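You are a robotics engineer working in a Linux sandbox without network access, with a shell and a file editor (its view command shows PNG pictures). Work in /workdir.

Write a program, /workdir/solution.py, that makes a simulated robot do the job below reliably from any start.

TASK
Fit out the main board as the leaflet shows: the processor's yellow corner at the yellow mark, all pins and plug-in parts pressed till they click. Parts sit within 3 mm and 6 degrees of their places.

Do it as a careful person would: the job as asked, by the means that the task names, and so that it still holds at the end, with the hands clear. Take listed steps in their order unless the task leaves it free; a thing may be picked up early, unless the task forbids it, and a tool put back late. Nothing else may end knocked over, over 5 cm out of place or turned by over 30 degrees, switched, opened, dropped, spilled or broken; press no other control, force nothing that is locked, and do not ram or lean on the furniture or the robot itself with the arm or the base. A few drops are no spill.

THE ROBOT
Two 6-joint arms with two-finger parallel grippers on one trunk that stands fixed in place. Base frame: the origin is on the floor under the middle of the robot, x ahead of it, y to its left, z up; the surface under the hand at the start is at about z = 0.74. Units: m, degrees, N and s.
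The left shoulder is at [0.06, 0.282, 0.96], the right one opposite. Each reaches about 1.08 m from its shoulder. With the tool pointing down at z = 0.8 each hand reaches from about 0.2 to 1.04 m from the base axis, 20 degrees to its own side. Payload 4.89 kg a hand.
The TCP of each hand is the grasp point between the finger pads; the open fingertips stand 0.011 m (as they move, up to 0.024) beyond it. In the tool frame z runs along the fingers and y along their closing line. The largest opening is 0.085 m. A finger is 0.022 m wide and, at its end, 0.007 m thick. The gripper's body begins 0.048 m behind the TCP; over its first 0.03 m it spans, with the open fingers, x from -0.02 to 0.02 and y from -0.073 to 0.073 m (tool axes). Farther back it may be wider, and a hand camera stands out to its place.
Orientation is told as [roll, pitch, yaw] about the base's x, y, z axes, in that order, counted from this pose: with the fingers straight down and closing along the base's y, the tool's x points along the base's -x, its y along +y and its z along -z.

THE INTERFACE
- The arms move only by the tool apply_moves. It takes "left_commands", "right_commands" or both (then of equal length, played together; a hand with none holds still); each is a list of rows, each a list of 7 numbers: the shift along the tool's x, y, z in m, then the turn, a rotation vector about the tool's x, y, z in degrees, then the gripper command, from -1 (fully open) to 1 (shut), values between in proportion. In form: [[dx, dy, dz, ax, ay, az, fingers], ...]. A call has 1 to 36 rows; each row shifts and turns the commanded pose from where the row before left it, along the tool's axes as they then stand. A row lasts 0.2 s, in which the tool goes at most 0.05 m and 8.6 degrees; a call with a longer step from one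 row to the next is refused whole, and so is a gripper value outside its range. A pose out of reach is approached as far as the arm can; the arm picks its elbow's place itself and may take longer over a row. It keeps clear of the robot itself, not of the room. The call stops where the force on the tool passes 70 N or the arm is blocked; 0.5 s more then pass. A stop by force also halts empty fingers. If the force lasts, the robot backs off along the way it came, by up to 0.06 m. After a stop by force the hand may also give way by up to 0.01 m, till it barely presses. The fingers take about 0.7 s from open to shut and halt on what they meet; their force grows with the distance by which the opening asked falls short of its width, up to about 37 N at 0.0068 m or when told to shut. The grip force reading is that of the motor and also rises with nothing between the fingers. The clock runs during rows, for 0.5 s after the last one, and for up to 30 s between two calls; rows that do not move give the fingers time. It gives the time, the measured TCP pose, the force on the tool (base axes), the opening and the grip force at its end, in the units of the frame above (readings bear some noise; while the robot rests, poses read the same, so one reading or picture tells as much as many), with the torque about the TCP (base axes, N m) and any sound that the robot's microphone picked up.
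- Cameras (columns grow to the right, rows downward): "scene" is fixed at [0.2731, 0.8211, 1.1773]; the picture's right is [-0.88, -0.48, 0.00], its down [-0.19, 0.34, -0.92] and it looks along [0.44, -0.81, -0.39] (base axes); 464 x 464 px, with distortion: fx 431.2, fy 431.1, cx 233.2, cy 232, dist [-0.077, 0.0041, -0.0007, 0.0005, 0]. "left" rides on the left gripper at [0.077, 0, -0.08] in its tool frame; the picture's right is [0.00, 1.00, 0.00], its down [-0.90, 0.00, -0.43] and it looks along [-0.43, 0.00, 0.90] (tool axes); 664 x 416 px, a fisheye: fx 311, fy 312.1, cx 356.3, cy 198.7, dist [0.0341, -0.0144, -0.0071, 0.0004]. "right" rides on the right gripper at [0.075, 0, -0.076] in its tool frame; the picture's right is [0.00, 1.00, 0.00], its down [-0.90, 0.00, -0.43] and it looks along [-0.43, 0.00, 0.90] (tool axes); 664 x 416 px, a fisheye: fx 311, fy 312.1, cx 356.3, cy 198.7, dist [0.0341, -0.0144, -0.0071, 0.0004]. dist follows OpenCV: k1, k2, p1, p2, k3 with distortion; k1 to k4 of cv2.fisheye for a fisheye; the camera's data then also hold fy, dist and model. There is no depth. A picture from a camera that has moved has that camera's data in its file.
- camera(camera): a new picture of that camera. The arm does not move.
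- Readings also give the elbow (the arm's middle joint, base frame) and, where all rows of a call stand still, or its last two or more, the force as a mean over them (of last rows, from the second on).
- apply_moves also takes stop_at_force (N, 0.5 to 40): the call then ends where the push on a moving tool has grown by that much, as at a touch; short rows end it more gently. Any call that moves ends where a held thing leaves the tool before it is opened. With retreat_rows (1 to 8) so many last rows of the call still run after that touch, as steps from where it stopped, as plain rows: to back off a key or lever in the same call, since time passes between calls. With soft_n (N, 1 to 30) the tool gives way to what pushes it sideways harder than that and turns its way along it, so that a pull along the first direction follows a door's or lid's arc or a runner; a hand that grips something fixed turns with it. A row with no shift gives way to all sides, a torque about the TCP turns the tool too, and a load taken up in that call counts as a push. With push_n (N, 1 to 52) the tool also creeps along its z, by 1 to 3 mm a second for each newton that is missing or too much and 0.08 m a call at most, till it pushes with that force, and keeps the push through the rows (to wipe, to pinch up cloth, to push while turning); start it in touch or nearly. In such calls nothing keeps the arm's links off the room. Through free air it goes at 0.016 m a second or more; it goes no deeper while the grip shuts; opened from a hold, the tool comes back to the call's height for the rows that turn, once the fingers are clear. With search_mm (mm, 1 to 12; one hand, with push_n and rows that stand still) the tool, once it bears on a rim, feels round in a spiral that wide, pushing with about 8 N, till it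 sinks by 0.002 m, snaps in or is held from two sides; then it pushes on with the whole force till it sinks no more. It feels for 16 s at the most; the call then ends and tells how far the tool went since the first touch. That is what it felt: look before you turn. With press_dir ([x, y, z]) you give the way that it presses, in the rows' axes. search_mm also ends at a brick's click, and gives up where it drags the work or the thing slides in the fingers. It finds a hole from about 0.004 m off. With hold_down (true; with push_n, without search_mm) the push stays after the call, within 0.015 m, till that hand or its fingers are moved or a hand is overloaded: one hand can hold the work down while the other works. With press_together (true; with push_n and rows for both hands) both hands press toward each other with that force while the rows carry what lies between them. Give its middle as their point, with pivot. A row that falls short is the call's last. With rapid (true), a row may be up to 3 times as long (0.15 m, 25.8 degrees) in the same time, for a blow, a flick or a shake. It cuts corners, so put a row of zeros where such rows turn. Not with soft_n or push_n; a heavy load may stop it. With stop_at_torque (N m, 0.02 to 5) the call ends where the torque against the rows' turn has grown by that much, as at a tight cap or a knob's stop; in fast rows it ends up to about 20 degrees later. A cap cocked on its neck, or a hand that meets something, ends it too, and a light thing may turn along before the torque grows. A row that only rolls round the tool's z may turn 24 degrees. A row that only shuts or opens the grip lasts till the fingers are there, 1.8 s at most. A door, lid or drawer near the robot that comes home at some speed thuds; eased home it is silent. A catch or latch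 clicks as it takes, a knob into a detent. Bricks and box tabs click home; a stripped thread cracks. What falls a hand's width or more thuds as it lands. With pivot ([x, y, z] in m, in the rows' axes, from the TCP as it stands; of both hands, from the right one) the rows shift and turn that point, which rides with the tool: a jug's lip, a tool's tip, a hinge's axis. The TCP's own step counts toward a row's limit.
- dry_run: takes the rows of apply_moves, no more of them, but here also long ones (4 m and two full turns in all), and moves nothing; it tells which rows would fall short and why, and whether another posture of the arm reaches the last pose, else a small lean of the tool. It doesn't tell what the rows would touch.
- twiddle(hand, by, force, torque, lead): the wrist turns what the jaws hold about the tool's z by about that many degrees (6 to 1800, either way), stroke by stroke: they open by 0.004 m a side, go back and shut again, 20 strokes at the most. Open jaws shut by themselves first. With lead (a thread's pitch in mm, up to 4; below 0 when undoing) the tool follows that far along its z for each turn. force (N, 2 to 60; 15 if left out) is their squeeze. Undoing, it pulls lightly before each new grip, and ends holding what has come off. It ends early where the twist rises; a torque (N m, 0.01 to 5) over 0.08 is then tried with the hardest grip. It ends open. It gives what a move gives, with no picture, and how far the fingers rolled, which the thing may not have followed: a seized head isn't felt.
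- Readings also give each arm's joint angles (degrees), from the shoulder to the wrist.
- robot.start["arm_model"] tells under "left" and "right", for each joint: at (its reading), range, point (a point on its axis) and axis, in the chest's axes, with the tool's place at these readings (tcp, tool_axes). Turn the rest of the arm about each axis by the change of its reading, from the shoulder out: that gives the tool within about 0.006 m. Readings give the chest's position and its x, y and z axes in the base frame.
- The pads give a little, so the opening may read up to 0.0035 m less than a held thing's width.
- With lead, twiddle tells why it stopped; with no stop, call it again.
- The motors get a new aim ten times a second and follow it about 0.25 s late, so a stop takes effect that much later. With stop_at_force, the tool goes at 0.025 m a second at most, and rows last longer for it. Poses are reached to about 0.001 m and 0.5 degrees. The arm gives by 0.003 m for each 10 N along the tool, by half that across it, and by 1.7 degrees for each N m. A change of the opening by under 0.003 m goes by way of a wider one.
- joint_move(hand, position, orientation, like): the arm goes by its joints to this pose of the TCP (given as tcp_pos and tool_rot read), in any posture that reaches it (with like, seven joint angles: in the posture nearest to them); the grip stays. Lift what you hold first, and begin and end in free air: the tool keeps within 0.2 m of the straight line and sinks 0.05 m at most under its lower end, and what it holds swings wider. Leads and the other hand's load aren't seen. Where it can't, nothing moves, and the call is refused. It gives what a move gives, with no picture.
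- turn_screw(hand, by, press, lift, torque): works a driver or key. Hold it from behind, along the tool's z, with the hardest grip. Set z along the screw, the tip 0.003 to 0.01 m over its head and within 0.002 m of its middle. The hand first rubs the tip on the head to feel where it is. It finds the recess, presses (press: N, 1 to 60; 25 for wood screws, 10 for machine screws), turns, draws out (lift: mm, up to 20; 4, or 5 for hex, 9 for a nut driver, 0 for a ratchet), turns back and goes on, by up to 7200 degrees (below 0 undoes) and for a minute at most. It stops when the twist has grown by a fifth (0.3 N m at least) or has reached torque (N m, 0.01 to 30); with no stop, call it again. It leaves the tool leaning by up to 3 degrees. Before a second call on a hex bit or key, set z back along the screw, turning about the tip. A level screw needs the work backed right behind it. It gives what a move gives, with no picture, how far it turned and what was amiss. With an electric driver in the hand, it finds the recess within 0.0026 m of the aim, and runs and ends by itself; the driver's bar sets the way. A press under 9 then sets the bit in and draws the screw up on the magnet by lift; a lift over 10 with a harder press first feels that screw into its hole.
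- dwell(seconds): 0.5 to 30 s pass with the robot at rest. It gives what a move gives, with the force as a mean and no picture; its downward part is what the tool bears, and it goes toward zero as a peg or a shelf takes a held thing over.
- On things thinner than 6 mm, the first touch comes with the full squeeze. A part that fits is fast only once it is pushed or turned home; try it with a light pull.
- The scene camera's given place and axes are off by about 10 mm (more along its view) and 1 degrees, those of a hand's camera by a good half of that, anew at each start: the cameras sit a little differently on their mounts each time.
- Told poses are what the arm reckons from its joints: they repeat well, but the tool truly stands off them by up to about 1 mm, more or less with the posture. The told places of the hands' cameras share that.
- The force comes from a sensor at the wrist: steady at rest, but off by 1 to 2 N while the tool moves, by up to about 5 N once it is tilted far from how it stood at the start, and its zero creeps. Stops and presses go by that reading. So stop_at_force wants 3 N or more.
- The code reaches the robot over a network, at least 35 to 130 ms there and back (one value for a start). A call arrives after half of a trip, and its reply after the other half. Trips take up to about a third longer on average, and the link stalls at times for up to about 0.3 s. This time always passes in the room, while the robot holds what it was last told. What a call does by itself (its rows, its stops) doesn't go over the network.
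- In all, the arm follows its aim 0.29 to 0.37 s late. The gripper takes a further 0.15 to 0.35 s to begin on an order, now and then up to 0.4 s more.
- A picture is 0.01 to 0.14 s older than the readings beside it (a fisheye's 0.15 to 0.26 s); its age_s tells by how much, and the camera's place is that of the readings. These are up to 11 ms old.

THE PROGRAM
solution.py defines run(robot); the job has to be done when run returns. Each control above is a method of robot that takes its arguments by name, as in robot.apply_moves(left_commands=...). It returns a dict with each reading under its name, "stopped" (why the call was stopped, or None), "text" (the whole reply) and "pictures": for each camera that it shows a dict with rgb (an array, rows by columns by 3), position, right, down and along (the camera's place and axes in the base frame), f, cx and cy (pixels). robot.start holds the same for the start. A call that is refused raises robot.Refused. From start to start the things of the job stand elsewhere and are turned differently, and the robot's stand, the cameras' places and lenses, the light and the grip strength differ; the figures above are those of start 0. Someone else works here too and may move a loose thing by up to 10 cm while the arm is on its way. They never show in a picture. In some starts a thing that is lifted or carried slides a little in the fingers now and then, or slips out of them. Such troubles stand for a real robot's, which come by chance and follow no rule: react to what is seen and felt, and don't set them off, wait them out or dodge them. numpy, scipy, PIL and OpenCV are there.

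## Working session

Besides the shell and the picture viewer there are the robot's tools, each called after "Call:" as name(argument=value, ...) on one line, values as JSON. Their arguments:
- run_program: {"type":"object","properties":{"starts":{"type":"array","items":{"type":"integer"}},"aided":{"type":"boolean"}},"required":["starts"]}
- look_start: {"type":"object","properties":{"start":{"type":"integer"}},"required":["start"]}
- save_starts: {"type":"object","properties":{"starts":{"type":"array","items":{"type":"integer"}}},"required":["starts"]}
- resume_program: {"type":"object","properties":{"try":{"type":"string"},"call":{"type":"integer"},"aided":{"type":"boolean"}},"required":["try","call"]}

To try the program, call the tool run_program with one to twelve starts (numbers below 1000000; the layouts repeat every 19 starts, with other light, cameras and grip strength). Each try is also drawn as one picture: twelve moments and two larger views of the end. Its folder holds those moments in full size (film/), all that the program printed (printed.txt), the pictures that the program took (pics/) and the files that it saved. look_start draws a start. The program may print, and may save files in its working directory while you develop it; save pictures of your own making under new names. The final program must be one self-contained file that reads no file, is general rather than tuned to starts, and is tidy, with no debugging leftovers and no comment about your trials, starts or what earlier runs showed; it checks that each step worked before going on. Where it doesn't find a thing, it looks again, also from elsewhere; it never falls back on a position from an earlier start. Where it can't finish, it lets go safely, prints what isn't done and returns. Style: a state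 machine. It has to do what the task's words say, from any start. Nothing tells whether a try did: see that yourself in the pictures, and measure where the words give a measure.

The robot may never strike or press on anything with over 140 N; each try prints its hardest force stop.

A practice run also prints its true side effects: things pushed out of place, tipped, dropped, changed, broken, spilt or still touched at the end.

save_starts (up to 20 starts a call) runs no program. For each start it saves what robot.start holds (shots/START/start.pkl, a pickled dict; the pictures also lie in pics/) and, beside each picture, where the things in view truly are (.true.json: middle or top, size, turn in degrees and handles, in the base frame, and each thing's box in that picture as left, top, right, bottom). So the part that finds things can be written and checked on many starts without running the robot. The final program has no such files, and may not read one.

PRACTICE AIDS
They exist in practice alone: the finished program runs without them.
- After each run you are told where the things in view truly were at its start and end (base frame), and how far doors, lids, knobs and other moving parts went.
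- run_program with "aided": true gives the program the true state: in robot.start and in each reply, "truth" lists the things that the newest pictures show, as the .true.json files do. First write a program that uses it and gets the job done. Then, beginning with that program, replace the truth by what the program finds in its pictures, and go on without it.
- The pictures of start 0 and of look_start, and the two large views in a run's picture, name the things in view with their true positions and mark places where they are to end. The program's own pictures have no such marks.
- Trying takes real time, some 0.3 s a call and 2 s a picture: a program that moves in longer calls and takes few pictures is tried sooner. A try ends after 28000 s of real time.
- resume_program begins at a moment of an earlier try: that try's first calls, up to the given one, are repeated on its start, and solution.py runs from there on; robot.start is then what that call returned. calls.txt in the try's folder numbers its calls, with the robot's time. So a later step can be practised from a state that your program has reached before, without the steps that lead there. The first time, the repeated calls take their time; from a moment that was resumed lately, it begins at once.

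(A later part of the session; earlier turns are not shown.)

```bash
cd /workdir; cat src/d_finding.py
```

```text
# ---------------------------------------------------------------- what stands where

class Relief:
    """The height of everything in a list of (shape, pose), on a grid over the bench."""

    CELL, CORNER, SIZE = 1.5 * MM, np.array([0.15, -0.75]), np.array([800, 1100])

    def __init__(self, scene):
        self.maps = {0: np.full(self.SIZE, TABLE_Z, np.float32)}
        for shape, T in scene:
            for solid, planes in zip(shape.solids, shape.planes):
                corners = apply(T, solid.corners())
                if corners[:, 2].max() > TABLE_Z + MM:
                    normals = planes[:, :3] @ T[:3, :3].T
                    self.raise_to(corners, normals, planes[:, 3] + normals @ T[:3, 3])

    def raise_to(self, corners, normals, offsets):
        (i0, j0), (i1, j1) = self.cells(corners.min(0) - self.CELL), self.cells(corners.max(0) + self.CELL)
        x, y = self.CORNER[0] + np.arange(i0, i1 + 1) * self.CELL, self.CORNER[1] + np.arange(j0, j1 + 1) * self.CELL
        offsets = offsets + 0.4 * self.CELL * np.hypot(normals[:, 0], normals[:, 1])
        slack = offsets[:, None, None] - normals[:, 0, None, None] * x[:, None] - normals[:, 1, None, None] * y
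        rising = normals[:, 2] > 1e-4
        top = np.minimum((slack[rising] / normals[rising, 2, None, None]).min(0), corners[:, 2].max())
        inside = np.all(slack[~rising] >= normals[~rising, 2, None, None] * top - 1e-6, 0)
        patch = self.maps[0][i0:i1 + 1, j0:j1 + 1]
        patch[inside] = np.maximum(patch, top)[inside]

    def cells(self, points):
        index = np.clip(np.rint((points[..., :2] - self.CORNER) / self.CELL).astype(int), 0, self.SIZE - 1)
        return index[..., 0], index[..., 1]

    def widened(self, margin):
        """The highest thing within margin cells of each cell; with a margin below zero, the lowest."""
        if margin not in self.maps:
            kernel = cv2.getStructuringElement(cv2.MORPH_ELLIPSE if 0 < margin < 8 else cv2.MORPH_RECT,
                                               (2 * abs(margin) + 1,) * 2)
            self.maps[margin] = (cv2.dilate if margin > 0 else cv2.erode)(self.maps[0], kernel)
        return self.maps[margin]

    def height(self, points, margin=0):
        return self.widened(margin)[self.cells(points)]

    def headroom(self, poses, points, margin):
        """For each pose: how far the lowest of its points is above whatever is under it."""
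        rows = poses[:, :3].astype(np.float32)
        rows[:, :2, 3] -= self.CORNER
        rows[:, :2] /= self.CELL
        columns = np.vstack([points.T, np.ones(len(points))]).astype(np.float32)
        room, chunk = np.zeros(len(poses)), 30000 // len(points) + 1
        for first in range(0, len(poses), chunk):
            i, j, z = rows[first:first + chunk].transpose(1, 0, 2) @ columns
            under = cv2.remap(self.widened(margin), j, i, cv2.INTER_NEAREST, borderMode=cv2.BORDER_REPLICATE)
            room[first:first + chunk] = np.min(z - under, 1)
        return room


# ---------------------------------------------------------------- finding things by their colours

TONE_AXES = np.array([[1 / 3, 1 / 3, 1 / 3], [1, -1, 0], [0.5, 0.5, -1]], np.float32)
TONE_LOW, TONE_STEP, TONE_COUNT = np.array([2.3, -1.0, -0.9]), np.array([0.11, 0.04, 0.04]), np.array([30, 60, 64])


def tones(rgb):
    """Brightness and two measures of hue, on which a change of light acts as a shift."""
    return np.log(rgb + np.float32(10)) @ TONE_AXES.T


def likelihood_table():
    """The log likelihood of each tone, for each colour of the palette."""
    grid = TONE_LOW + np.indices(TONE_COUNT).reshape(3, -1).T * TONE_STEP
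    rows = []
    for name, colour in zip(PALETTE, COLOURS):
        brighter, darker = SHADING.get(name, (0.25, 0.45))
        miss, hue = grid - tones(colour), tones(colour)[1:]
        noise = 0.02 + 2.0 / np.exp(grid[:, 0])
        along, across = noise + 0.2 * np.linalg.norm(hue), noise + 0.05 * np.linalg.norm(hue)
        way = unit(hue + 1e-6)
        squares = (miss[:, 0] / np.where(miss[:, 0] > 0, brighter, darker)) ** 2 \
            + (miss[:, 1:] @ way / along) ** 2 + (miss[:, 1:] @ (way[::-1] * (1, -1)) / across) ** 2
        rows.append(np.log(np.exp(-squares / 2) * (name != "any") / ((brighter + darker) * along * across) + 1.0))
    return np.array(rows, np.float32)


LIKELIHOOD = likelihood_table()
YAWS = turn(Z, np.arange(0, 360, 5))
SURE, FAIR, FAINT = 0.55, 0.42, 0.28
ANY, TABLE = COLOUR_INDEX["any"], COLOUR_INDEX["table"]


class Evidence:
    """Tells for a view how much better a colour explains a pixel than the things already known do."""

    STRIDE = 3

    def __init__(self, view, scene):
        self.view, self.camera = view, inverse(view.place)
        width, height = view.lens.size // self.STRIDE * self.STRIDE
        grid = np.dstack(np.meshgrid(np.arange(1.0, width, self.STRIDE), np.arange(1.0, height, self.STRIDE)))
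        self.depth = np.where(view.lens.shows(grid), np.inf, 0)
        self.colour = np.full(self.depth.shape, ANY, np.uint8)
        self.rays = view.rays(grid).reshape(-1, 3).astype(np.float32)
        self.paint(view.hands)
        self.open = cv2.erode(np.isinf(self.depth).astype(np.uint8), np.ones((5, 5))) > 0
        self.paint(scene)
        rgb = cv2.GaussianBlur(view.rgb[:height, :width].astype(np.float32), (0, 0), 0.7)
        known = self.open & (self.colour != ANY)
        self.gain = self.balance(rgb[1::self.STRIDE, 1::self.STRIDE][known], COLOURS[self.colour[known]])
        level = np.clip(np.rint((tones(rgb / self.gain) - TONE_LOW) / TONE_STEP), 0, TONE_COUNT - 1).astype(np.int32)
        self.tone = np.ravel_multi_index(tuple(level.transpose(2, 0, 1)), TONE_COUNT).astype(np.int32)
        self.explain([])

    @staticmethod
    def balance(seen, expected):
        """The gain of each channel, from the pixels that have about the expected hue."""
        ratio = np.vstack([np.log((seen + 10) / (expected + 10)), np.zeros(3)])
        gain = np.zeros(3)
        for width in (0.25, 0.12, 0.08):
            miss = np.linalg.norm((ratio - gain) @ TONE_AXES.T / (5, 1, 1), axis=1)
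            gain = np.median(ratio[miss <= max(width, miss.min())], 0)
        return np.exp(gain).astype(np.float32)

    def paint(self, scene):
        for rays, depths, colours in zip(*[np.array_split(a, 6) for a in (self.rays, self.depth.ravel(), self.colour.ravel())]):
            depth, _, colour, _ = trace(scene, self.view.eye, rays)
            nearer = depth < depths
            depths[nearer], colours[nearer] = depth[nearer], colour[nearer]

    def enlarged(self, image):
        return np.repeat(np.repeat(image, self.STRIDE, 0), self.STRIDE, 1)

    def explain(self, scene):
        """Counts these things among the known ones."""
        self.paint(scene)
        kernel = np.ones((3, 3))
        nearby = (self.colour, cv2.erode(self.colour, kernel), cv2.dilate(self.colour, kernel))
        self.known = np.max([LIKELIHOOD[self.enlarged(colour), self.tone] for colour in nearby], 0).clip(1.5).astype(np.float16)
        self.most = np.where(cv2.dilate((self.colour == ANY).astype(np.uint8), kernel), 0.3, 3.0).astype(np.float32)
        self.front = np.where(self.open, self.depth + 4 * MM, 0).astype(np.float32)

    def weigh(self, seen, colours):
        """For points in the camera's frame: the evidence for their colours, and whether they are in plain view."""
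        pixel = np.clip(np.rint(self.view.lens.pixels(seen)).astype(np.int32), 0, self.view.lens.size - 4)
        fine = pixel[..., 1], pixel[..., 0]
        coarse = fine[0] // self.STRIDE, fine[1] // self.STRIDE
        gain = np.clip(LIKELIHOOD[colours, self.tone[fine]] - self.known[fine], -2.5, self.most[coarse])
        return gain - 0.3, np.einsum("...k,...k", seen, seen) < self.front[coarse] ** 2

    def shows(self, point):
        return self.weigh(apply(self.camera, point + 10 * MM * Z), ANY)[1]


def support(evidence, kind, poses, count):
    """For each pose of a shape: the evidence summed over its surface in view, and the size of that surface."""
    points, normals, colours = [column[:count] for column in kind.skin]
    total, area = 0.0, 1e-9
    for one in evidence:
        local = (one.camera @ poses).astype(np.float32)
        eye = -np.einsum("nij,ni->nj", local[:, :3, :3], local[:, :3, 3]) - kind.shape.middle
        facing = np.maximum(unit(eye) @ normals.T, 0) * np.minimum(0.25 / np.linalg.norm(eye, axis=1), 1.5)[:, None]
        gain, visible = one.weigh(carried(local, points), colours)
        total = total + np.sum(facing * np.where(visible, gain, -0.1), 1)
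        area = area + np.sum(facing * visible, 1)
    return total / len(points), area / len(points)


def likely_places(kind, evidence, relief, centre, reach, count):
    """The places near centre where the colours of a shape stand out most."""
    shape = kind.shape
    step = max(3 * MM, shape.radius / 8)
    axes = [np.arange(middle - half, middle + half, step) for middle, half in zip(centre, reach)]
    grid = np.stack(np.meshgrid(*axes, [0.0], indexing="ij"), -1)[:, :, 0]
    grid[..., 2] = relief.height(grid, -6) + min(np.ptp(shape.corners, axis=0).min() * 0.7, 0.02)
    share = np.bincount(kind.skin[2], kind.skin[1][:, 2] ** 2 if kind.flat else None) / len(kind.skin[2])
    main = np.nonzero(share > 0.4 * share.max())[0]
    total, views = np.zeros(grid.shape[:2]), np.full(grid.shape[:2], 0.5)
    for one in evidence:
        gain, visible = one.weigh(apply(one.camera, grid).astype(np.float32), main[:, None, None])
        gain = np.maximum(gain, -0.6) * share[main, None, None]
        total, views = total + (gain.max(0) if shape.radius < 0.07 else np.maximum(gain, 0).sum(0)) * visible, views + visible
    shaded = relief.height(grid, 8) > relief.height(grid, -6) + 12 * MM
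    total = cv2.GaussianBlur(np.maximum(total, 0) / views * (1 - 0.6 * shaded), (0, 0), 0.3 * shape.radius / step)
    width = int(shape.radius / step / 3) * 2 + 3
    peaks = (total == cv2.dilate(total, np.ones((width, width)))) & (total > 0.02)
    return grid[peaks][np.argsort(-total[peaks])[:count]]


def settled(shape, poses, relief):
    """The poses, lifted where they would sink into what they lie on."""
    poses[:, 2, 3] -= np.minimum(relief.headroom(poses, shape.tips, -6) + MM, 0)
    return poses


def climb(kind, poses, evidence, relief):
    """Improves each pose by trying random steps from it."""
    shape, flat, count, tries = kind.shape, kind.flat, len(poses), 28
    scale = np.r_[np.array([1, 1, 0 if flat else 0.8]) * (0.002 + shape.radius / 10), np.radians([8 * (not flat)] * 2 + [9])]
    for size, detail in zip(np.geomspace(1, 0.15, 12), np.geomspace(120, 400, 12).astype(int)):
        steps = RANDOM.normal(size=(count, tries, 6)) * scale * size * (RANDOM.random((count, tries, 6)) < 0.6)
        steps[:, 0] = 0
        tried = np.tile(np.eye(4), (count, tries, 1, 1))
        tried[..., :3, :3] = Rotation.from_rotvec(steps[..., 3:].reshape(-1, 3)).as_matrix().reshape(count, tries, 3, 3) \
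            @ poses[:, None, :3, :3]
        tried[..., :3, 3] = carried(poses, shape.middle[None]) + steps[..., :3] - tried[..., :3, :3] @ shape.middle
        tried = tried.reshape(-1, 4, 4) if flat else settled(shape, tried.reshape(-1, 4, 4), relief)
        scores = support(evidence, kind, tried, detail)[0].reshape(count, tries)
        poses = tried.reshape(count, tries, 4, 4)[np.arange(count), scores.argmax(1)]
    return poses


def distinct(kind, poses, scores, degrees, count):
    """The best of some poses, leaving out those that are turned much like a better one."""
    chosen = []
    while len(chosen) < count and np.isfinite(scores).any():
        chosen.append(poses[scores.argmax()])
        scores = np.where(kind.turn_between(chosen[-1], poses) > degrees, scores, -np.inf)
    return np.array(chosen)


def best_placed(evidence, point, count=4):
    """The views that show a point from nearest by."""
    showing = [one for one in evidence if one.shows(point)]
    return sorted(showing, key=lambda one: np.linalg.norm(one.view.eye - point))[:count]


class Sighting:
    """A pose of a thing, fitted to its edges and weighed by its colours."""

    def __init__(self, kind, guess, evidence, scene, slack=None):
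        slack = slack or ((5, 5, 0.2, 0.1, 0.1, 3) if kind.flat else (3, 3, 3, 8, 8, 8))
        fit = Fit(kind.shape, guess, [one.view for one in evidence], slack, scene, (8, 4, 2) if kind.flat else (5, 3, 2))
        total, area = support(evidence, kind, fit.pose[None], 1500)
        self.pose, self.score = fit.pose, fit.score
        self.merit = fit.score + 0.1 * np.clip(total[0] / area[0], -2, 1.5) - 0.25 * kind.odd(fit.pose)


def best_sighting(kind, guesses, evidence, scene):
    """The best of the poses that some guesses lead to; rows of fins are also tried one place along."""
    views = [one.view for one in evidence]
    if not kind.flat:
        guesses = [Fit(kind.bulk, guess, views, (4, 4, 3, 6, 6, 10), scene, (9, 5)).pose for guess in guesses] \
            + guesses[:1]
    best = max((Sighting(kind, guess, evidence, scene) for guess in guesses), key=lambda s: s.merit)
    for slip in kind.slips if best.score > 0.15 else []:
        while (moved := Sighting(kind, best.pose @ slip, evidence, scene)).merit > best.merit + 0.005:
            best = moved
    if kind.pivot is not None and 0.1 < best.score < SURE:
        pivot = pose(apply(best.pose, kind.pivot * MM))
        level = frame(pivot[:3, 3], X, Z) @ shift(*-kind.pivot)
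        best = max([best] + [Sighting(kind, pivot @ yaw @ inverse(pivot) @ level, evidence, scene) for yaw in YAWS[::4]],
                   key=lambda s: s.merit)
    return best


def guesses_at(kind, rests, place, evidence, relief):
    """The distinct poses near a place that suit the colours best."""
    shape = kind.shape
    poses = np.repeat([yaw @ rest for rest in rests for yaw in YAWS], 24 if kind.flat else 12 // len(rests), 0)
    offsets = RANDOM.normal(size=(len(poses), 3)) * min(shape.radius * 0.22, 0.02) * (1, 1, 0)
    poses[:, :3, 3] = place + offsets - poses[:, :3, :3] @ shape.middle
    poses[:, 2, 3] -= relief.headroom(poses, shape.tips, -6)
    totals = support(evidence, kind, poses, 240 if kind.flat else 120)[0]
    poses = climb(kind, distinct(kind, poses, totals, min(50, 100 / len(kind.twins) + 10), 7), evidence, relief)
    totals = support(evidence, kind, poses, 1500)[0]
    return list(distinct(kind, poses, np.where(totals > max(0.6 * totals.max(), 0), totals, -np.inf), 12, 4))


def search(kind, evidence, scene, centre, reach, expected=()):
    """The best sighting of a thing within reach of centre, or None; the expected poses are tried first."""
    relief = Relief([] if kind.flat else scene)
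    sightings = []
    for guess in expected:
        near = best_placed(evidence, guess[:3, 3])
        if near:
            sightings.append(Sighting(kind, guess, near, scene))
            if sightings[-1].merit > SURE - 0.2:
                return sightings[-1]
    places = likely_places(kind, evidence, relief, centre, reach, 10)
    trials = [(kind.rests[0], place) for place in [*places[:4], *places[:1], *places[4:]]] \
        + [(rests, place) for rests in kind.rests[1:] for place in places[:2]]
    for count, (rests, place) in enumerate(trials):
        if any(sighting.merit > SURE - 0.03 * count for sighting in sightings if sighting.merit > FAIR):
            break
        near = best_placed(evidence, place)
        guesses = guesses_at(kind, rests, place, near, relief) if near else []
        if guesses:
            sightings.append(best_sighting(kind, guesses, near, scene))
    return max(sightings, key=lambda s: s.merit, default=None)


def find_mat(views):
    """Roughly where the blue mat is: in the rectangle that holds most blue and least bare bench."""
    step = 4
    grid = np.mgrid[300:1200:step, -600:700:step, 0:1][..., 0].transpose(1, 2, 0) * MM + TABLE_Z * Z
    votes = np.zeros(grid.shape[:2])
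    for view in views:
        pixels = view.pixels(grid)
        shown = view.lens.shows(pixels)
        tone = tones(sample(cv2.blur(view.rgb, (3, 3)), pixels))
        tone -= np.median(tone[shown & (tone[..., 0] > np.percentile(tone[shown, 0], 80))], 0) - tones(COLOURS[TABLE])
        blue = np.linalg.norm((tone - tones(COLOURS[COLOUR_INDEX["blue mat"]]))[..., 1:], axis=2) < 0.17
        votes += shown * (blue - 0.3 * (tone[..., 0] > tones(COLOURS[TABLE])[0] - 0.25))
    votes = cv2.blur(votes, (640 // step, 334 // step), borderType=cv2.BORDER_CONSTANT)
    return pose(grid.reshape(-1, 3)[votes.argmax()])


def find_leaflet(views, room):
    """The pose of the leaflet: the one at which its border stands out brightest from what is round it."""
    foot = [((-7, y, 0), (2, y, 4)) for y in range(-200, 201, 10)]
    sides = [((z * np.tan(np.radians(30)), side * 215, z), (z * np.tan(np.radians(30)), side * 206, z))
             for side in (-1, 1) for z in range(5, 120, 7)]
    poses = np.array([room @ shift(x, y) @ turn(Z, yaw) for x in range(100, 200, 4) for y in range(-100, 101, 5)
                      for yaw in np.arange(-9, 9.1, 1.5)])
    points, votes = np.array(foot + sides).reshape(-1, 3) * MM, np.zeros(len(poses))
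    for view in views:
        light, paper = tones(cv2.blur(view.rgb, (3, 3)))[..., 0], np.log(np.percentile(view.rgb, 90)) - 0.25
        for some in np.array_split(np.arange(len(poses)), 25):
            pixels = view.pixels(carried(poses[some], points))
            outer, inner = sample(light, pixels).reshape(len(some), -1, 2).T
            votes[some] += np.sum(np.clip(inner - outer, -0.2, 0.25) * (inner > paper) * view.lens.shows(pixels[:, 1::2]).T, 0)
    return poses[votes.argmax()]
```

```bash
cd /workdir; cat src/g_bench.py
```

```text
# ---------------------------------------------------------------- the bench as it is known

class Thing:
    """Something with a pose; it may ride on a base, which is another thing or a hand."""

    def __init__(self, shape, T, kind=None):
        self.shape, self.kind = shape, kind
        self.put(T)

    def put(self, T, base=None):
        self.base, self.local = base, inverse(base.pose) @ T if base else T

    @property
    def pose(self):
        return self.base.pose @ self.local if self.base else self.local

    @property
    def middle(self):
        return apply(self.pose, self.shape.middle)


def levelled(T, height, about):
    """T set level at a height, so that the point about stays where it is as seen from above."""
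    level = pose(height * Z) @ turn(Z, heading(T[:3, 0]))
    level[:2, 3] = (about - apply(level @ inverse(T), about))[:2]
    return level


def misplacement(kind, T, seat):
    """How far a part at T is beside its seat and above it at the worst corner of its foot, and its tilt in degrees."""
    off = inverse(seat) @ T
    foot = kind.shape.corners[kind.shape.corners[:, 2] < MM]
    moves = apply(off, foot) - foot
    return np.hypot(moves[:, 0], moves[:, 1]).max(), moves[:, 2].max(), np.degrees(np.arccos(min(off[2, 2], 1)))


class Bench:
    """What is known to stand on the bench, and how pictures bring it up to date."""

    def __init__(self, mat):
        self.room = Thing(ROOM, mat)
        self.leaflets = [Thing(LEAFLET, mat @ shift(115, y)) for y in (-80, 80)]
        self.board, self.trays, self.parts = None, [None, None], []
        self.fitted = {}

    def scene(self, *without):
        things = [self.room, *self.leaflets, self.board, *self.trays, *self.parts]
        return [(thing.shape, thing.pose) for thing in things
                if thing and thing not in without and not isinstance(thing.base, Hand)]

    def relief(self, *without):
        return Relief(self.scene(*without))

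    def seat(self, step):
        return self.board.pose @ shift(*step[1])

    def loose(self, kind):
        return [part for part in self.parts
                if part.kind is kind and part not in self.fitted.values() and not isinstance(part.base, Hand)]

    def holders(self, kind):
        """Each (tray, pose) in which a part of this kind is kept."""
        return [(tray, tray.pose @ shift(*place) @ turn(Z, yaw)) for tray, holders in zip(self.trays, HOLDERS) if tray
                for name, place, yaw in holders if name == kind.name]

    def set_loose(self, part, T):
        """Notes where a loose part is; one that stands in its holder rides on the tray."""
        trays = [tray for tray, holder in self.holders(part.kind) if distance_between(T, holder) < 3 * MM and T[2, 2] > 0.99]
        part.put(T, *trays[:1])

    def add(self, kind, T):
        self.parts.append(Thing(kind.shape, T, kind))
        self.set_loose(self.parts[-1], T)
        return self.parts[-1]

    def find_room(self, views):
        self.room.put(Fit(MATS, self.room.pose, views, (20, 20, 0.1, 0.05, 0.05, 2), reaches=(25, 10, 4, 2)).pose)
        self.leaflets = [Thing(LEAFLET, find_leaflet(sorted(views, key=lambda view: -view.eye[0])[:4], self.room.pose))]

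    def find_carrier(self, known, shape, marks, evidence, scene):
        """Finds the board or a tray and counts it among the known things; gives None if it was never seen."""
        load = [part for part in self.parts if known and part.base is known]
        kind = stocked(shape, [(part.shape, part.local) for part in load] if known else marks)
        for _ in range(3):
            found = search(kind, evidence, scene, self.room.pose[:2, 3], (0.3, 0.4), [known.pose] if known else [])
            if found and found.merit > FAINT:
                known = known or Thing(shape, found.pose)
                known.put(levelled(found.pose, TABLE_Z - shape.corners[:, 2].min(), found.pose[:3, 3]))
                break
        for thing in [known, *load] if known else []:
            scene.append((thing.shape, thing.pose))
            for one in evidence if thing is known or thing in self.fitted.values() else []:
                one.explain(scene[-1:])
        return known

    def find_board(self, views):
        """Gives the evidence of the views with the board accounted for."""
        scene = [(thing.shape, thing.pose) for thing in (self.room, *self.leaflets)]
        evidence = [Evidence(view, scene) for view in views]
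        self.board = self.find_carrier(self.board, BOARD, [], evidence, scene)
        if self.board is None:
            raise Setback("the board is not to be seen")
        return evidence

    def take_stock(self, views, wanted):
        """Finds the board, the trays and the wanted loose parts, each named as often as it is wanted."""
        evidence = self.find_board(views)
        before = {kind: self.loose(kind) for kind in PARTS.values()}
        for index in (1, 0):
            scene = self.scene(self.trays[index], *itertools.chain(*before.values()))
            self.trays[index] = self.find_carrier(self.trays[index], TRAYS[index], TRAY_MARKS[index], evidence, scene)
        self.parts = [part for part in self.parts if part not in before[part.kind]]
        for kind in PARTS.values():
            expected = [part.pose for part in before[kind]] + [T for _, T in self.holders(kind)]
            for _ in range(wanted.count(kind.name)):
                free = [T for T in expected if all(distance_between(T, part.pose) > 5 * MM for part in self.loose(kind))]
                found = search(kind, evidence, self.scene(), self.room.pose[:2, 3] - (0.08, 0), (0.34, 0.52), free)
                if found and found.merit > FAINT:
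                    self.add(kind, found.pose)
                    for one in evidence:
                        one.explain([(kind.shape, found.pose)])

    def refit_carriers(self, views, near):
        """Follows the small shifts of the board and the trays near a point."""
        for thing in filter(None, (self.board, *self.trays)):
            if thing.shape.clearance(apply(inverse(thing.pose), near[None]), 0.1)[0] < 0.07:
                fit = Fit(thing.shape, thing.pose, views, (3, 3, 0.5, 0.1, 0.1, 1.5), self.scene(thing), (10, 5, 2), near)
                if fit.score > FAINT:
                    thing.put(levelled(fit.pose, thing.pose[2, 3], near))

    def sight(self, part, views):
        """Measures a loose part in close views; tells whether it is there."""
        self.refit_carriers(views, part.middle)
        kind, scene = part.kind, self.scene(part)
        evidence = [Evidence(view, scene) for view in views]
        if part.base:
            holder = min((T for _, T in self.holders(kind)), key=lambda T: distance_between(T, part.pose))
            kept = [Sighting(kind, T, evidence, scene, (0.6, 0.6, 0.4, 0.1, 0.1, 1))
                    for T in (holder, *(holder @ slip for slip in kind.slips))]
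            best = max(kept, key=lambda s: s.merit + 0.04 * (s is kept[0]))
            if best.merit > FAINT and distance_between(best.pose, holder) < 2 * MM:
                part.put(best.pose, part.base)
                return True
        best = best_sighting(kind, [part.pose], evidence, scene)
        if best.merit < FAIR + 0.05:
            best = max(filter(None, (best, search(kind, evidence, scene, part.middle[:2], (0.03, 0.03)))),
                       key=lambda s: s.merit)
        if best.merit > FAINT:
            self.set_loose(part, best.pose)
        return best.merit > FAINT

    def seek(self, kind, views, centre):
        """Looks for a part that is not known yet round a point; gives it or None."""
        self.refit_carriers(views, centre)
        scene = self.scene()
        found = search(kind, [Evidence(view, scene) for view in views], scene, centre[:2], (0.13, 0.13))
        return self.add(kind, found.pose) if found and found.merit > FAIR - 0.05 else None

    def anchor(self, views, about):
        """Moves the board to where the first view shows it, and gives the views corrected so that they agree with it."""
        anchored = []
        for view in views:
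            fit = Fit(BOARD, self.board.pose, [view], (3, 3, 1.5, 0.4, 0.4, 0.8), self.scene(self.board), (12, 6, 3, 2), about)
            if fit.score > FAINT:
                if not anchored:
                    self.board.put(levelled(fit.pose, BOARD_Z, about))
                anchored.append(copy.copy(view))
                anchored[-1].tool = self.board.pose @ inverse(fit.pose) @ view.tool
        if not anchored:
            raise Displaced("the board is not where it was")
        return anchored

    def measure_load(self, hand, views):
        """Measures how a part sits in the fingers; tells whether it could be made out."""
        part, scene = hand.load, self.scene()
        pads = hand.pose @ pose((finger_reach(hand.opening) - 6 * MM) * Z)

        def fitted(guess, slack=(3, 1, 3, 2.5, 6, 3), reaches=(7, 4, 2)):
            return Fit(part.shape, guess, views, slack, scene, reaches, pads[:3, 3], pads[:3, :3])

        best = plain = fitted(part.pose, (1.5, 0.7, 1.5) + (part.shape.radius / 0.02,) * 3, (5, 3, 2))
        guesses = [part.pose] + [plain.pose @ slip for slip in part.kind.slips]
        if plain.score < SURE - 0.05:
            slides = [*turn(Y, [-28, -12, 12, 28]), shift(x=-5), shift(x=5), shift(z=-5), shift(z=5), shift(z=10)]
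            guesses += [pads @ slide @ inverse(pads) @ part.pose for slide in slides]
        for guess in guesses:
            best = max(best, fitted(guess), key=lambda fit: fit.score + (0.035 + 3 / (fit.seen + 5)) * (fit is plain))
        if best.score > 0.2:
            part.put(best.pose, hand)
        return best.score > 0.2

    def measure_fitted(self, part, seat, views):
        """The best fit of a part on or a little above its seat."""
        heights = np.arange(0, part.kind.inside + MM, 2.5 * MM)
        fits = [Fit(part.shape, lifted(seat, height), views, (1, 1, 1.5, 3.5, 3.5, 2), self.scene(part), (5, 3, 2), seat[:3, 3])
                for height in heights]
        return max(fits, key=lambda fit: fit.score + 0.02 * (fit is fits[0]))


# ---------------------------------------------------------------- moving about the bench

def aimed(hand, eye, pitch, yaw=0.0):
    """The tool pose that brings a hand's camera to eye."""
    tool = turn(Z, yaw) @ turn(Y, pitch) @ DOWN
    return pose(eye - apply(tool, hand.lens.mount[:3, 3])) @ tool


class Pilot:
    """Brings the hands where they are needed without touching anything."""

    def __init__(self, rig, bench):
        self.rig, self.bench = rig, bench

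    def reach(self, hand, goal, beside=False):
        """Goes to a pose if there is a way; the other hand makes room unless it has to stay beside."""
        other, relief = self.rig.other(hand), self.bench.relief()
        self.rig.withdraw(hand)
        crowded = not beside and gap_between(hand.balls(goal), other.balls(other.pose)) < 0.04
        way = None if crowded else route(hand, goal, relief, other)
        if way is None and not beside and self.reach(other, other.home, beside=True):
            way = route(hand, goal, relief, other)
        way = way or route(hand, goal, relief, other, 0.004)
        if way is not None:
            self.rig.move(hand, way, rest=2)
        return way is not None

    def travel(self, hand, goal, beside=False):
        if not self.reach(hand, goal, beside):
            raise Setback(f"the {hand.name} hand has no free way")

    def spread(self, hand, opening):
        """Sets the fingers of an empty hand, high enough above all things."""
        opening = min(opening, WIDEST)
        if abs(opening - hand.asked) > 0.4 * MM:
            self.rig.withdraw(hand)
            relief = self.bench.relief()
            room = min(hand_room(hand.pose[None], between, relief, 3)[0] for between in np.linspace(hand.opening, opening, 3))
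            if room < 3 * MM:
                self.rig.move(hand, [lifted(hand.pose, 6 * MM - room)])
            self.rig.open_to(hand, opening)

    def picture_from(self, hand, tools, beside=False):
        """A picture from the first of these poses that can be reached, or None."""
        relief = self.bench.relief()
        free = (tool for tool in tools if hand.leeway(tool) > 3 and arm_room(hand, tool, relief) > 0.015
                and hand_room(tool[None], hand.opening, relief, 6)[0] > 0.01)
        for tool in itertools.islice(free, 6):
            if self.reach(hand, tool, beside):
                return self.rig.picture(hand)
        return None

    def look(self, hand, target, distance, elevation, unlike=(), part=None, beside=False):
        """A picture of a point, from another side than the views in unlike, with the part in plain sight."""
        other, scene, subject = self.rig.other(hand), self.bench.scene(part), None
        self.rig.withdraw(hand)
        if beside:
            scene.append((hand_shape(other.opening), other.pose))
        if part:
            points, normals = apply(part.pose, part.kind.skin[0][:600]), part.kind.skin[1][:600] @ part.pose[:3, :3].T
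            nearest = np.argsort(np.linalg.norm(points - target, axis=1))[:160:2]
            subject = points[nearest], normals[nearest]
        obstacle = other.balls(other.pose if beside else other.home)
        for farther in (1, 1.3, 1.7):
            tools = viewpoints(hand, target, distance * farther, elevation, self.bench.relief(), obstacle, hand.pose,
                               [view.eye for view in unlike], subject, scene)
            view = self.picture_from(hand, tools, beside)
            if view:
                return view
        raise Setback(f"the {hand.name} camera has no free view")

    def survey(self, jitter):
        """Pictures of the whole work area from above."""
        views, rows = [], (-0.31, -0.18, -0.05, 0.09)
        for hand in self.rig.hands:
            if not hand.load:
                self.spread(hand, WIDEST)
            for x, y in [(x, 0.09) for x in rows] + [(x, 0.28) for x in rows[::-1]]:
                eye = apply(self.bench.room.pose, (x, y * hand.side, 0.27)) + RANDOM.uniform(-jitter, jitter, 3) * (1, 1, 0)
                inward = X if x < -0.1 else -X
                views.append(self.picture_from(hand, [aimed(hand, eye + inward * k * 0.02, pitch)
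                                                      for k in range(6) for pitch in (15, 0)]))
        return [view for view in views if view]

    def board_views(self, hand):
        """Close pictures of the board with the hand turned and opened in different ways."""
        views = []
        for yaw, opening in ((70, WIDEST), (-20, 0.05), (-110, 0.02)):
            self.spread(hand, opening)
            yaws = [hand.side * yaw * share for share in (1, 0.8, 0.6, 0.3)]
            middle = self.bench.board.pose[:3, 3] + 0.18 * Z
            views.append(self.picture_from(hand, [aimed(hand, middle - apply(turn(Z, a), 0.05 * X), 5, a) for a in yaws]))
        return [view for view in views if view]
```

```bash
cd /workdir; cat src/h_job.py
```

```text
# ---------------------------------------------------------------- the job

State = enum.Enum("State", "CALIBRATE SURVEY CHOOSE SEARCH LOOK APPROACH PICK CARRY HAND_OVER SET_DOWN ALIGN SEAT "
                           "RELEASE VERIFY PRESS REVIEW RECOVER GIVE_UP FINISH DONE")
MOST_SETBACKS, MOST_STATES = 14, 150
SET_DOWN_COST = 22.0
HOVER = 0.012


class Task:
    """One step of the leaflet, and how far it has got."""

    def __init__(self, step):
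        self.step, self.kind = step, PARTS[step[0]]
        self.part = self.hand = self.plan = self.grip = self.rested = self.seats = self.last_seen = None
        self.views, self.spoilt = [], []
        self.states = self.setbacks = self.rounds = self.presses = self.releases = 0


class Job:
    """The state machine: each state is the method of the same name, which gives the next state."""

    def __init__(self, robot):
        self.rig = Rig(robot)
        self.bench = self.pilot = self.setback = None
        self.task = Task(STEPS[0])
        self.calibrated, self.surveys, self.reviews = False, 0, 0

    def run(self):
        state = State.CALIBRATE
        while state is not State.DONE:
            self.task.states += 1
            try:
                if self.task.states == MOST_STATES:
                    state = State.GIVE_UP
                state = getattr(self, state.name.lower())()
            except Setback as setback:
                self.setback, state = setback, State.RECOVER

    @property
    def undone(self):
        return [step for step in STEPS if not self.bench or step not in self.bench.fitted]

    @property
    def target(self):
        return self.bench.seat(self.task.step)

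    # -------------------------------------------------------------- finding things

    def calibrate(self):
        """Finds the work area and the board, and learns how the cameras sit on the hands."""
        rig, overview = self.rig, []
        for hand in rig.hands:
            rig.move(hand, [aimed(hand, np.array([0.45, 0.27 * hand.side, 1.17]), 5)], rest=2)
            overview.append(rig.picture(hand))
        self.bench = Bench(find_mat(overview))
        self.pilot = Pilot(rig, self.bench)
        views = self.pilot.survey(0.03 * bool(self.task.setbacks))
        own = {hand: [view for view in views if view.lens is hand.lens] for hand in rig.hands}
        for hand in rig.hands:
            if len(own[hand]) < 4:
                raise Setback("the work area is out of reach")
            rough_mount(hand.lens, own[hand])
        self.bench.find_room(views)
        self.bench.find_board(views)
        for hand in rig.hands:
            board = fine_mount(hand.lens, own[hand] + self.pilot.board_views(hand), self.bench.board.pose)
            self.bench.board.put(levelled(board, BOARD_Z, board[:3, 3]))
        self.bench.find_room(views)
        self.bench.take_stock(views, [name for name, _ in self.undone])
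        self.calibrated = True
        return State.CHOOSE

    def survey(self):
        """Looks over the whole work area again."""
        task, wanted = self.task, [name for name, _ in self.undone]
        holding = any(hand.load for hand in self.rig.hands)
        if holding:
            wanted.remove(task.kind.name)
        self.bench.take_stock(self.pilot.survey(0.05), wanted)
        task.seats = None
        if not holding and not self.bench.loose(task.kind):
            task.setbacks += 3
            raise Setback(f"the {task.kind.name} is not to be seen")
        return State.CARRY if holding else State.CHOOSE

    def choose(self):
        """Takes up the next step of the leaflet with the part that is easiest to get."""
        if not self.undone:
            return State.REVIEW
        if self.task.step != self.undone[0]:
            self.task = Task(self.undone[0])
        task, parts = self.task, self.bench.loose(self.task.kind)
        if not parts:
            return State.SURVEY
        if len(parts) > 1:
            parts.sort(key=lambda part: min(grips["cost"].min() for grips in self.picks(part, self.rig.hands).values()))
        task.part = parts[0]
        return State.LOOK

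    def search(self):
        """Looks from several sides round the place where the part was last seen."""
        task, views = self.task, []
        if task.part in self.bench.parts:
            self.bench.parts.remove(task.part)
        centre = np.r_[task.last_seen[:2], TABLE_Z + 0.015]
        for distance, elevation in ((0.24, 85), (0.2, 60), (0.2, 55), (0.17, 70)):
            views.append(self.pilot.look(self.nearest_hand(centre), centre, distance, elevation, views[-2:]))
            task.part = self.bench.seek(task.kind, views, centre) if len(views) % 2 == 0 else None
            if task.part:
                return State.LOOK
        return State.SURVEY

    def nearest_hand(self, point):
        return self.rig.hands[int(point[1] < 0.03)]

    # -------------------------------------------------------------- taking a part

    def picks(self, part, hands):
        """The rated grips of each hand; those that have failed, or that need a wide turn, cost more."""
        relief = self.bench.relief(part)
        picks = {hand: pickings(hand, part.kind, part.pose, relief) for hand in hands}
        for hand, grips in picks.items():
            tools = part.pose @ grips["tool"]
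            grips["cost"] += angle_between(tools, hand.pose) / 120
            for failed in self.task.spoilt:
                grips["cost"] += 5 * ((distance_between(tools, failed) < 6 * MM) & (angle_between(tools, failed) < 25))
        return picks

    def seats(self):
        task = self.task
        if task.seats is None:
            relief = self.bench.relief(task.part)
            task.seats = {hand: seatings(hand, task.kind, grips_of(task.kind), self.target, relief) for hand in self.rig.hands}
        return task.seats

    def make_plan(self, hands):
        """The best way to take the part; if no grip leads on to its seat, it is taken to be put down elsewhere."""
        task = self.task
        picks = self.picks(task.part, hands)
        plans = [best_plan(self.rig.hands, task.kind, picks, self.seats(), self.bench.relief(task.part))]
        for hand, grips in picks.items():
            grip = grips.ravel()[grips["cost"].argmin()]
            plans.append(Plan(hand, grip, grip["cost"] + SET_DOWN_COST))
        plan = min(filter(None, plans), key=lambda plan: plan.cost)
        return plan if np.isfinite(plan.cost) else None

    def look(self):
        """Takes a close look at the part from the side, with the hand that is to take it."""
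        task, part = self.task, self.task.part
        task.plan, task.rounds, task.last_seen = self.make_plan(self.rig.hands), 0, part.middle
        hand, distance = task.plan.hand if task.plan else self.nearest_hand(part.middle), 0.125 + part.shape.radius / 2
        if task.plan:
            unlike = [View(None, hand.lens, backed(part.pose @ task.plan.grip["tool"], 0.04), 0)]
        else:
            unlike = [self.pilot.look(hand, part.middle, distance, 70, part=part)]
        task.views = unlike * (not task.plan) + [self.pilot.look(hand, part.middle, distance, 42, unlike, part)]
        if task.plan:
            return State.APPROACH
        if not self.bench.sight(part, task.views):
            return State.SEARCH
        task.plan = self.make_plan(self.rig.hands)
        if task.plan is None:
            raise Setback(f"there is no room to take the {task.kind.name}")
        return State.APPROACH if task.plan.hand is hand else State.LOOK

    def approach(self):
        """Goes in front of the part, measures it from there, and plans the grip anew."""
        task, part, hand, grip = self.task, self.task.part, self.task.plan.hand, self.task.plan.grip
        self.pilot.spread(hand, grip["width"] + 2 * grip["gap"])
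        goal = part.pose @ grip["tool"]
        self.pilot.travel(hand, backed(goal, grip["depth"] + 0.025))
        task.views = task.views[:1] + task.views[1:][-1:] + [self.rig.picture(hand)]
        if not self.bench.sight(part, task.views):
            return State.SEARCH
        task.plan, task.rounds = self.make_plan([hand]), task.rounds + 1
        if task.plan is None:
            raise Setback(f"there is no room to take the {task.kind.name}")
        new = part.pose @ task.plan.grip["tool"]
        settled_on = distance_between(new, goal) < 0.012 and angle_between(new, goal) < 17
        return State.PICK if settled_on or task.rounds > 2 else State.APPROACH

    def pick(self):
        task, rig, part, hand, grip = self.task, self.rig, self.task.part, self.task.plan.hand, self.task.plan.grip
        tool, opening = part.pose @ grip["tool"], grip["width"] + 2 * grip["gap"]
        goal, before = lifted(tool, grip["shortfall"]), backed(tool, grip["depth"] + 0.02)
        self.pilot.spread(hand, opening)
        if distance_between(hand.pose, before) > 0.025 or angle_between(hand.pose, before) > 20:
            self.pilot.travel(hand, before)
        rig.ease(hand, before)
        task.spoilt.append(tool)
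        hand.exit = before
        if rig.feel(hand, [goal], 5) > min(2.5 * MM + grip["depth"] / 10, 4 * MM):
            raise Setback(f"the fingers met something on their way to the {task.kind.name}")
        if grip["cover"] - grip["shortfall"] < 3.5 * MM:
            growth = finger_reach(grip["width"]) - finger_reach(hand.opening)
            rig.feel(hand, [backed(goal, -growth - 2 * MM)], 4, step=1.5 * MM)
            rig.play(hand, [backed(hand.pose, growth + 0.2 * MM)])
        self.grasp(hand, grip, tool)
        task.spoilt.pop()
        task.rested = tool @ inverse(grip["tool"])
        hand.exit = lifted(hand.pose, 0.016)
        rig.play(hand, [hand.exit], step=0.004)
        hand.exit = None
        return State.CARRY

    def grasp(self, hand, grip, tool):
        """Shuts the fingers on the part, for which the hand should stand at tool, and checks their opening."""
        task, opening, other = self.task, hand.asked, self.rig.other(hand)
        passed, other.load = other.load, None
        self.rig.open_to(hand, 0)
        if not max(grip["width"] - 3.5 * MM, EMPTY) < hand.opening < grip["width"] + 2.2 * MM:
            other.load = passed
            self.rig.open_to(hand, opening)
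            raise Setback(f"the fingers did not close on the {task.kind.name} as planned")
        hand.load = task.part
        miss = (inverse(hand.pose) @ tool)[:3, 3] * (1, 0, 1)
        task.part.put(hand.pose @ pose(miss) @ inverse(grip["tool"]), hand)
        task.hand, task.grip, task.rounds = hand, grip.copy(), 0

    # -------------------------------------------------------------- bringing it to its seat

    def carry(self):
        """Decides from the grip as it is whether the part goes to its seat, to the other hand, or down again."""
        task, hand, relief = self.task, self.task.hand, self.bench.relief()
        task.grip["tool"], task.grip["cost"] = inverse(task.part.local), 0
        direct, other = seatings(hand, task.kind, np.array([task.grip]), self.target, relief)[0], self.rig.other(hand)
        if direct["cost"] > self.seats()[other]["cost"].min() + HAND_OVER_COST:
            task.plan = hand_over_plan(hand, other, task.kind, np.array([task.grip]), self.seats()[other], relief)
            if task.plan and task.plan.cost < direct["cost"]:
                return State.HAND_OVER
        if direct["cost"] > SET_DOWN_COST + 8:
            return State.SET_DOWN
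        task.grip, task.part.local = direct, inverse(direct["tool"])
        return State.ALIGN

    def hand_over(self):
        task, rig, part, giver, taken = self.task, self.rig, self.task.part, self.task.hand, self.task.plan.taken
        taker, expected = rig.other(giver), task.plan.meeting @ taken["tool"]
        self.pilot.spread(taker, taken["width"] + 2 * PASSING_GAP)
        self.pilot.travel(giver, task.plan.meeting @ inverse(part.local))
        self.pilot.travel(taker, backed(expected, 0.1), beside=True)
        taker.exit = taker.pose
        rig.move(taker, [backed(expected, taken["depth"] + 0.03)], rest=2, step=0.02)
        across, own = rig.picture(taker), rig.picture(giver)
        fingers = Fit(hand_shape(giver.opening), giver.pose, [across], (1.2, 1.2, 1.2, 0.2, 0.2, 0.2), centre=part.middle)
        offset = fingers.pose @ inverse(giver.pose) if fingers.score > FAINT else np.eye(4)
        across.tool = inverse(offset) @ across.tool
        seen = self.bench.measure_load(giver, [own, across])
        task.grip["tool"], tool = inverse(part.local), offset @ part.pose @ taken["tool"]
        if not seen or distance_between(tool, expected) > 0.012 or angle_between(tool, expected) > 15 \
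                or hand_over_room(task.grip, taken) < 1.2 * MM:
            raise Setback(f"the {task.kind.name} has moved in the fingers")
        rig.move(taker, [backed(tool, taken["depth"] + 0.012)], step=0.01)
        taker.exit = backed(tool, 0.09)
        if rig.feel(taker, [tool], 4) > 3 * MM:
            raise Setback("the hands met")
        gap = task.grip["width"] + 2 * PASSING_GAP
        self.grasp(taker, taken, tool)
        taker.exit, giver.exit = None, backed(giver.pose, 0.09)
        rig.open_to(giver, gap)
        rig.withdraw(giver)
        return State.CARRY

    def set_down(self):
        """Puts the part down on a free spot, so that it can be taken another way."""
        task, hand = self.task, self.task.hand
        task.grip["tool"] = inverse(task.part.local)
        T, grip = putting_down(hand, task.kind, task.grip, task.rested, self.bench.relief())
        self.pilot.travel(hand, lifted(grip["tool"], 0.025))
        self.rig.feel(hand, [lifted(grip["tool"], -0.004)], 3.5, step=0.003)
        self.let_go(hand, grip["gap"])
        self.bench.set_loose(task.part, T)
        return State.LOOK

    def let_go(self, hand, gap):
        part, hand.load = hand.load, None
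        part.put(part.pose)
        hand.exit = backed(hand.pose, self.task.grip["depth"] + 0.022)
        self.rig.open_to(hand, hand.opening + 2 * gap)
        self.rig.withdraw(hand)

    def both_views(self, hand, point, afresh):
        """Views of a point on the board by the hand that works there and, from the side, by the other hand."""
        own, other = self.rig.picture(hand), self.rig.other(hand)
        if afresh or not other.lens.shows(View(None, other.lens, other.pose, 0).pixels(point), 60):
            side = self.pilot.look(other, point, 0.15, 33, [own], self.task.part, beside=True)
        else:
            side = self.rig.picture(other)
        return self.bench.anchor([own, side], point)

    def align(self):
        """Holds the part over its seat and measures how it stands to the board."""
        task, hand, part = self.task, self.task.hand, self.task.part

        def hover():
            return lifted(self.target, task.kind.entry + HOVER) @ inverse(part.local)

        if not task.rounds or distance_between(hand.pose, hover()) > 0.012 or angle_between(hand.pose, hover()) > 8:
            self.pilot.travel(hand, lifted(hover(), 0.006))
        self.rig.ease(hand, hover())
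        views = self.both_views(hand, lifted(self.target, task.kind.entry + HOVER / 2)[:3, 3], afresh=task.rounds % 2 == 0)
        task.rounds += 1
        if not self.bench.measure_load(hand, views):
            raise Setback(f"the {task.kind.name} is not to be made out in the fingers")
        beside, _, tilt = misplacement(task.kind, part.pose, self.target)
        if distance_between(hand.pose, hover()) > 0.006 or tilt > 5:
            return State.CARRY
        return State.SEAT if beside < 2.5 * MM and tilt < 2.5 or task.rounds > 2 else State.ALIGN

    def seat(self):
        """Lowers the part into its seat by feel and pushes till it clicks."""
        task, rig, hand, kind = self.task, self.rig, self.task.hand, self.task.kind
        tool = self.target @ inverse(task.part.local)

        def outside():
            return not rig.clicked and task.part.pose[2, 3] - self.target[2, 3] > kind.inside

        rig.ease(hand, lifted(tool, kind.entry + 4 * MM))
        rig.clicked, hand.exit = False, lifted(tool, kind.entry + HOVER)
        rig.feel(hand, [lifted(tool, -MM)], 4, step=1.5 * MM)
        if not kind.push:
            rig.push(hand, -Z, 4, 3, soft_n=1)
        elif not rig.clicked:
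            rig.push(hand, -Z, 13, 7, soft_n=2)
            if outside():
                rig.push(hand, -Z, 13, 3, search_mm=3)
        if outside():
            raise Setback(f"the {kind.name} did not go in")
        if kind.push and not rig.clicked:
            rig.push(hand, -Z, 22, 6, soft_n=4)
        return State.RELEASE

    def release(self):
        self.let_go(self.task.hand, self.task.grip["gap"])
        self.task.presses, self.task.releases = 0, self.task.releases + 1
        return State.VERIFY

    def verify(self):
        """Measures how the part sits: it is done, needs pressing, or has to be taken again."""
        task, kind, part = self.task, self.task.kind, self.task.part
        views = self.both_views(task.hand, lifted(self.target, kind.entry)[:3, 3], afresh=False)
        fit = self.bench.measure_fitted(part, self.target, views)
        beside, height, tilt = misplacement(kind, fit.pose, self.target)
        askew = tilt > 5.5 and fit.score > 0.45 and task.releases < 3
        if kind.push:
            done = self.rig.clicked and (height < 2.5 * MM or task.presses > 0) or task.presses > 1 and height < MM
        else:
            done = beside < (0.7 + 0.3 * task.releases + 0.7 * (kind.name == "processor")) * MM and height < 1.6 * MM
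        if fit.score > (0.12 if self.rig.clicked else 0.22) and done and not askew:
            part.put(self.target if kind.push else fit.pose, self.bench.board)
            self.bench.fitted[task.step] = part
            return State.CHOOSE
        task.last_seen = part.middle
        if fit.score < 0.22:
            return State.SEARCH
        part.put(fit.pose)
        return State.PRESS if kind.push and beside < 3 * MM and not askew and tilt < 9 and task.presses < 3 else State.LOOK

    def press(self):
        """Presses the part home with the fingertips."""
        task, rig, relief = self.task, self.rig, self.bench.relief(self.task.part)
        task.presses += 1
        upright = lifted(self.target, task.part.pose[2, 3] - self.target[2, 3])
        options = [(hand, grip) for hand in rig.hands for grip in seatings(hand, task.kind, pressing(task.kind), upright, relief)]
        hand, grip = min(options, key=lambda option: option[1]["cost"] + 3 * (option[0] is not task.hand)
                         + angle_between(upright @ option[1]["tool"], option[0].pose) / 60)
        if not np.isfinite(grip["cost"]):
            raise Setback(f"there is no room to press the {task.kind.name}")
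        task.hand, tool = hand, upright @ grip["tool"]
        self.pilot.spread(hand, grip["width"])
        self.pilot.travel(hand, lifted(tool, 0.012))
        hand.exit = lifted(tool, 0.03)
        rig.feel(hand, [lifted(tool, -0.008)], 4, step=0.003)
        rig.push(hand, -Z, task.kind.push + 7 * task.presses, 8)
        rig.withdraw(hand)
        return State.VERIFY

    # -------------------------------------------------------------- ending, well or not

    def review(self):
        """Looks over the board from four sides; a part that is no longer home is taken up again."""
        middle, views = self.bench.board.pose[:3, 3] + 0.015 * Z, []
        self.task, self.reviews = Task((STEPS[-1][0], None)), self.reviews + 1
        if self.reviews > 3:
            return State.FINISH
        for hand in self.rig.hands:
            for _ in range(2):
                views.append(self.pilot.look(hand, middle, 0.21, 50, views))
        views = self.bench.anchor(views, middle)
        for step, part in self.bench.fitted.items():
            fit = self.bench.measure_fitted(part, self.bench.seat(step), views)
            beside, height, _ = misplacement(part.kind, fit.pose, self.bench.seat(step))
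            if part.kind.push and fit.seen > 25 and (fit.score < 0.12 or max(beside, height) > 2.5 * MM):
                del self.bench.fitted[step]
                self.task, self.rig.clicked = Task(step), False
                self.task.part, self.task.hand, self.task.last_seen = part, self.nearest_hand(part.middle), part.middle
                part.put(fit.pose)
                return State.PRESS if fit.score > 0.22 else State.SEARCH
        return State.FINISH

    def recover(self):
        """Draws the hands back after a setback and finds the state from which to try again."""
        task, setback = self.task, self.setback
        task.setbacks += 1
        print(f"{task.kind.name}: {setback}")
        if task.setbacks > MOST_SETBACKS + 6:
            return self.report()
        for hand in self.rig.hands:
            if hand.load and hand.opening < EMPTY:
                task.last_seen = hand.load.middle
                self.bench.parts.remove(hand.load)
                hand.load = None
        for hand in sorted(self.rig.hands, key=lambda hand: bool(hand.load)):
            self.rig.withdraw(hand)
        if task.setbacks > MOST_SETBACKS:
            return State.GIVE_UP
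        if not self.calibrated:
            return State.CALIBRATE
        if not self.undone:
            return State.FINISH
        if isinstance(setback, Displaced):
            return State.SURVEY
        if any(hand.load for hand in self.rig.hands):
            return State.SET_DOWN if task.setbacks % 4 == 0 else State.CARRY
        if isinstance(setback, Slipped):
            return State.SEARCH
        return State.SURVEY if task.setbacks % 4 == 3 else State.CHOOSE

    def give_up(self):
        self.task.setbacks = max(self.task.setbacks, MOST_SETBACKS)
        if any(hand.load for hand in self.rig.hands):
            self.set_down()
        return State.FINISH

    def finish(self):
        for hand in self.rig.hands if self.pilot else []:
            self.pilot.travel(hand, hand.home)
        return self.report()

    def report(self):
        print("Not done: " + ", ".join(name for name, _ in self.undone) if self.undone else "The board is fitted out.")
        return State.DONE


def run(robot):
    Job(robot).run()
```

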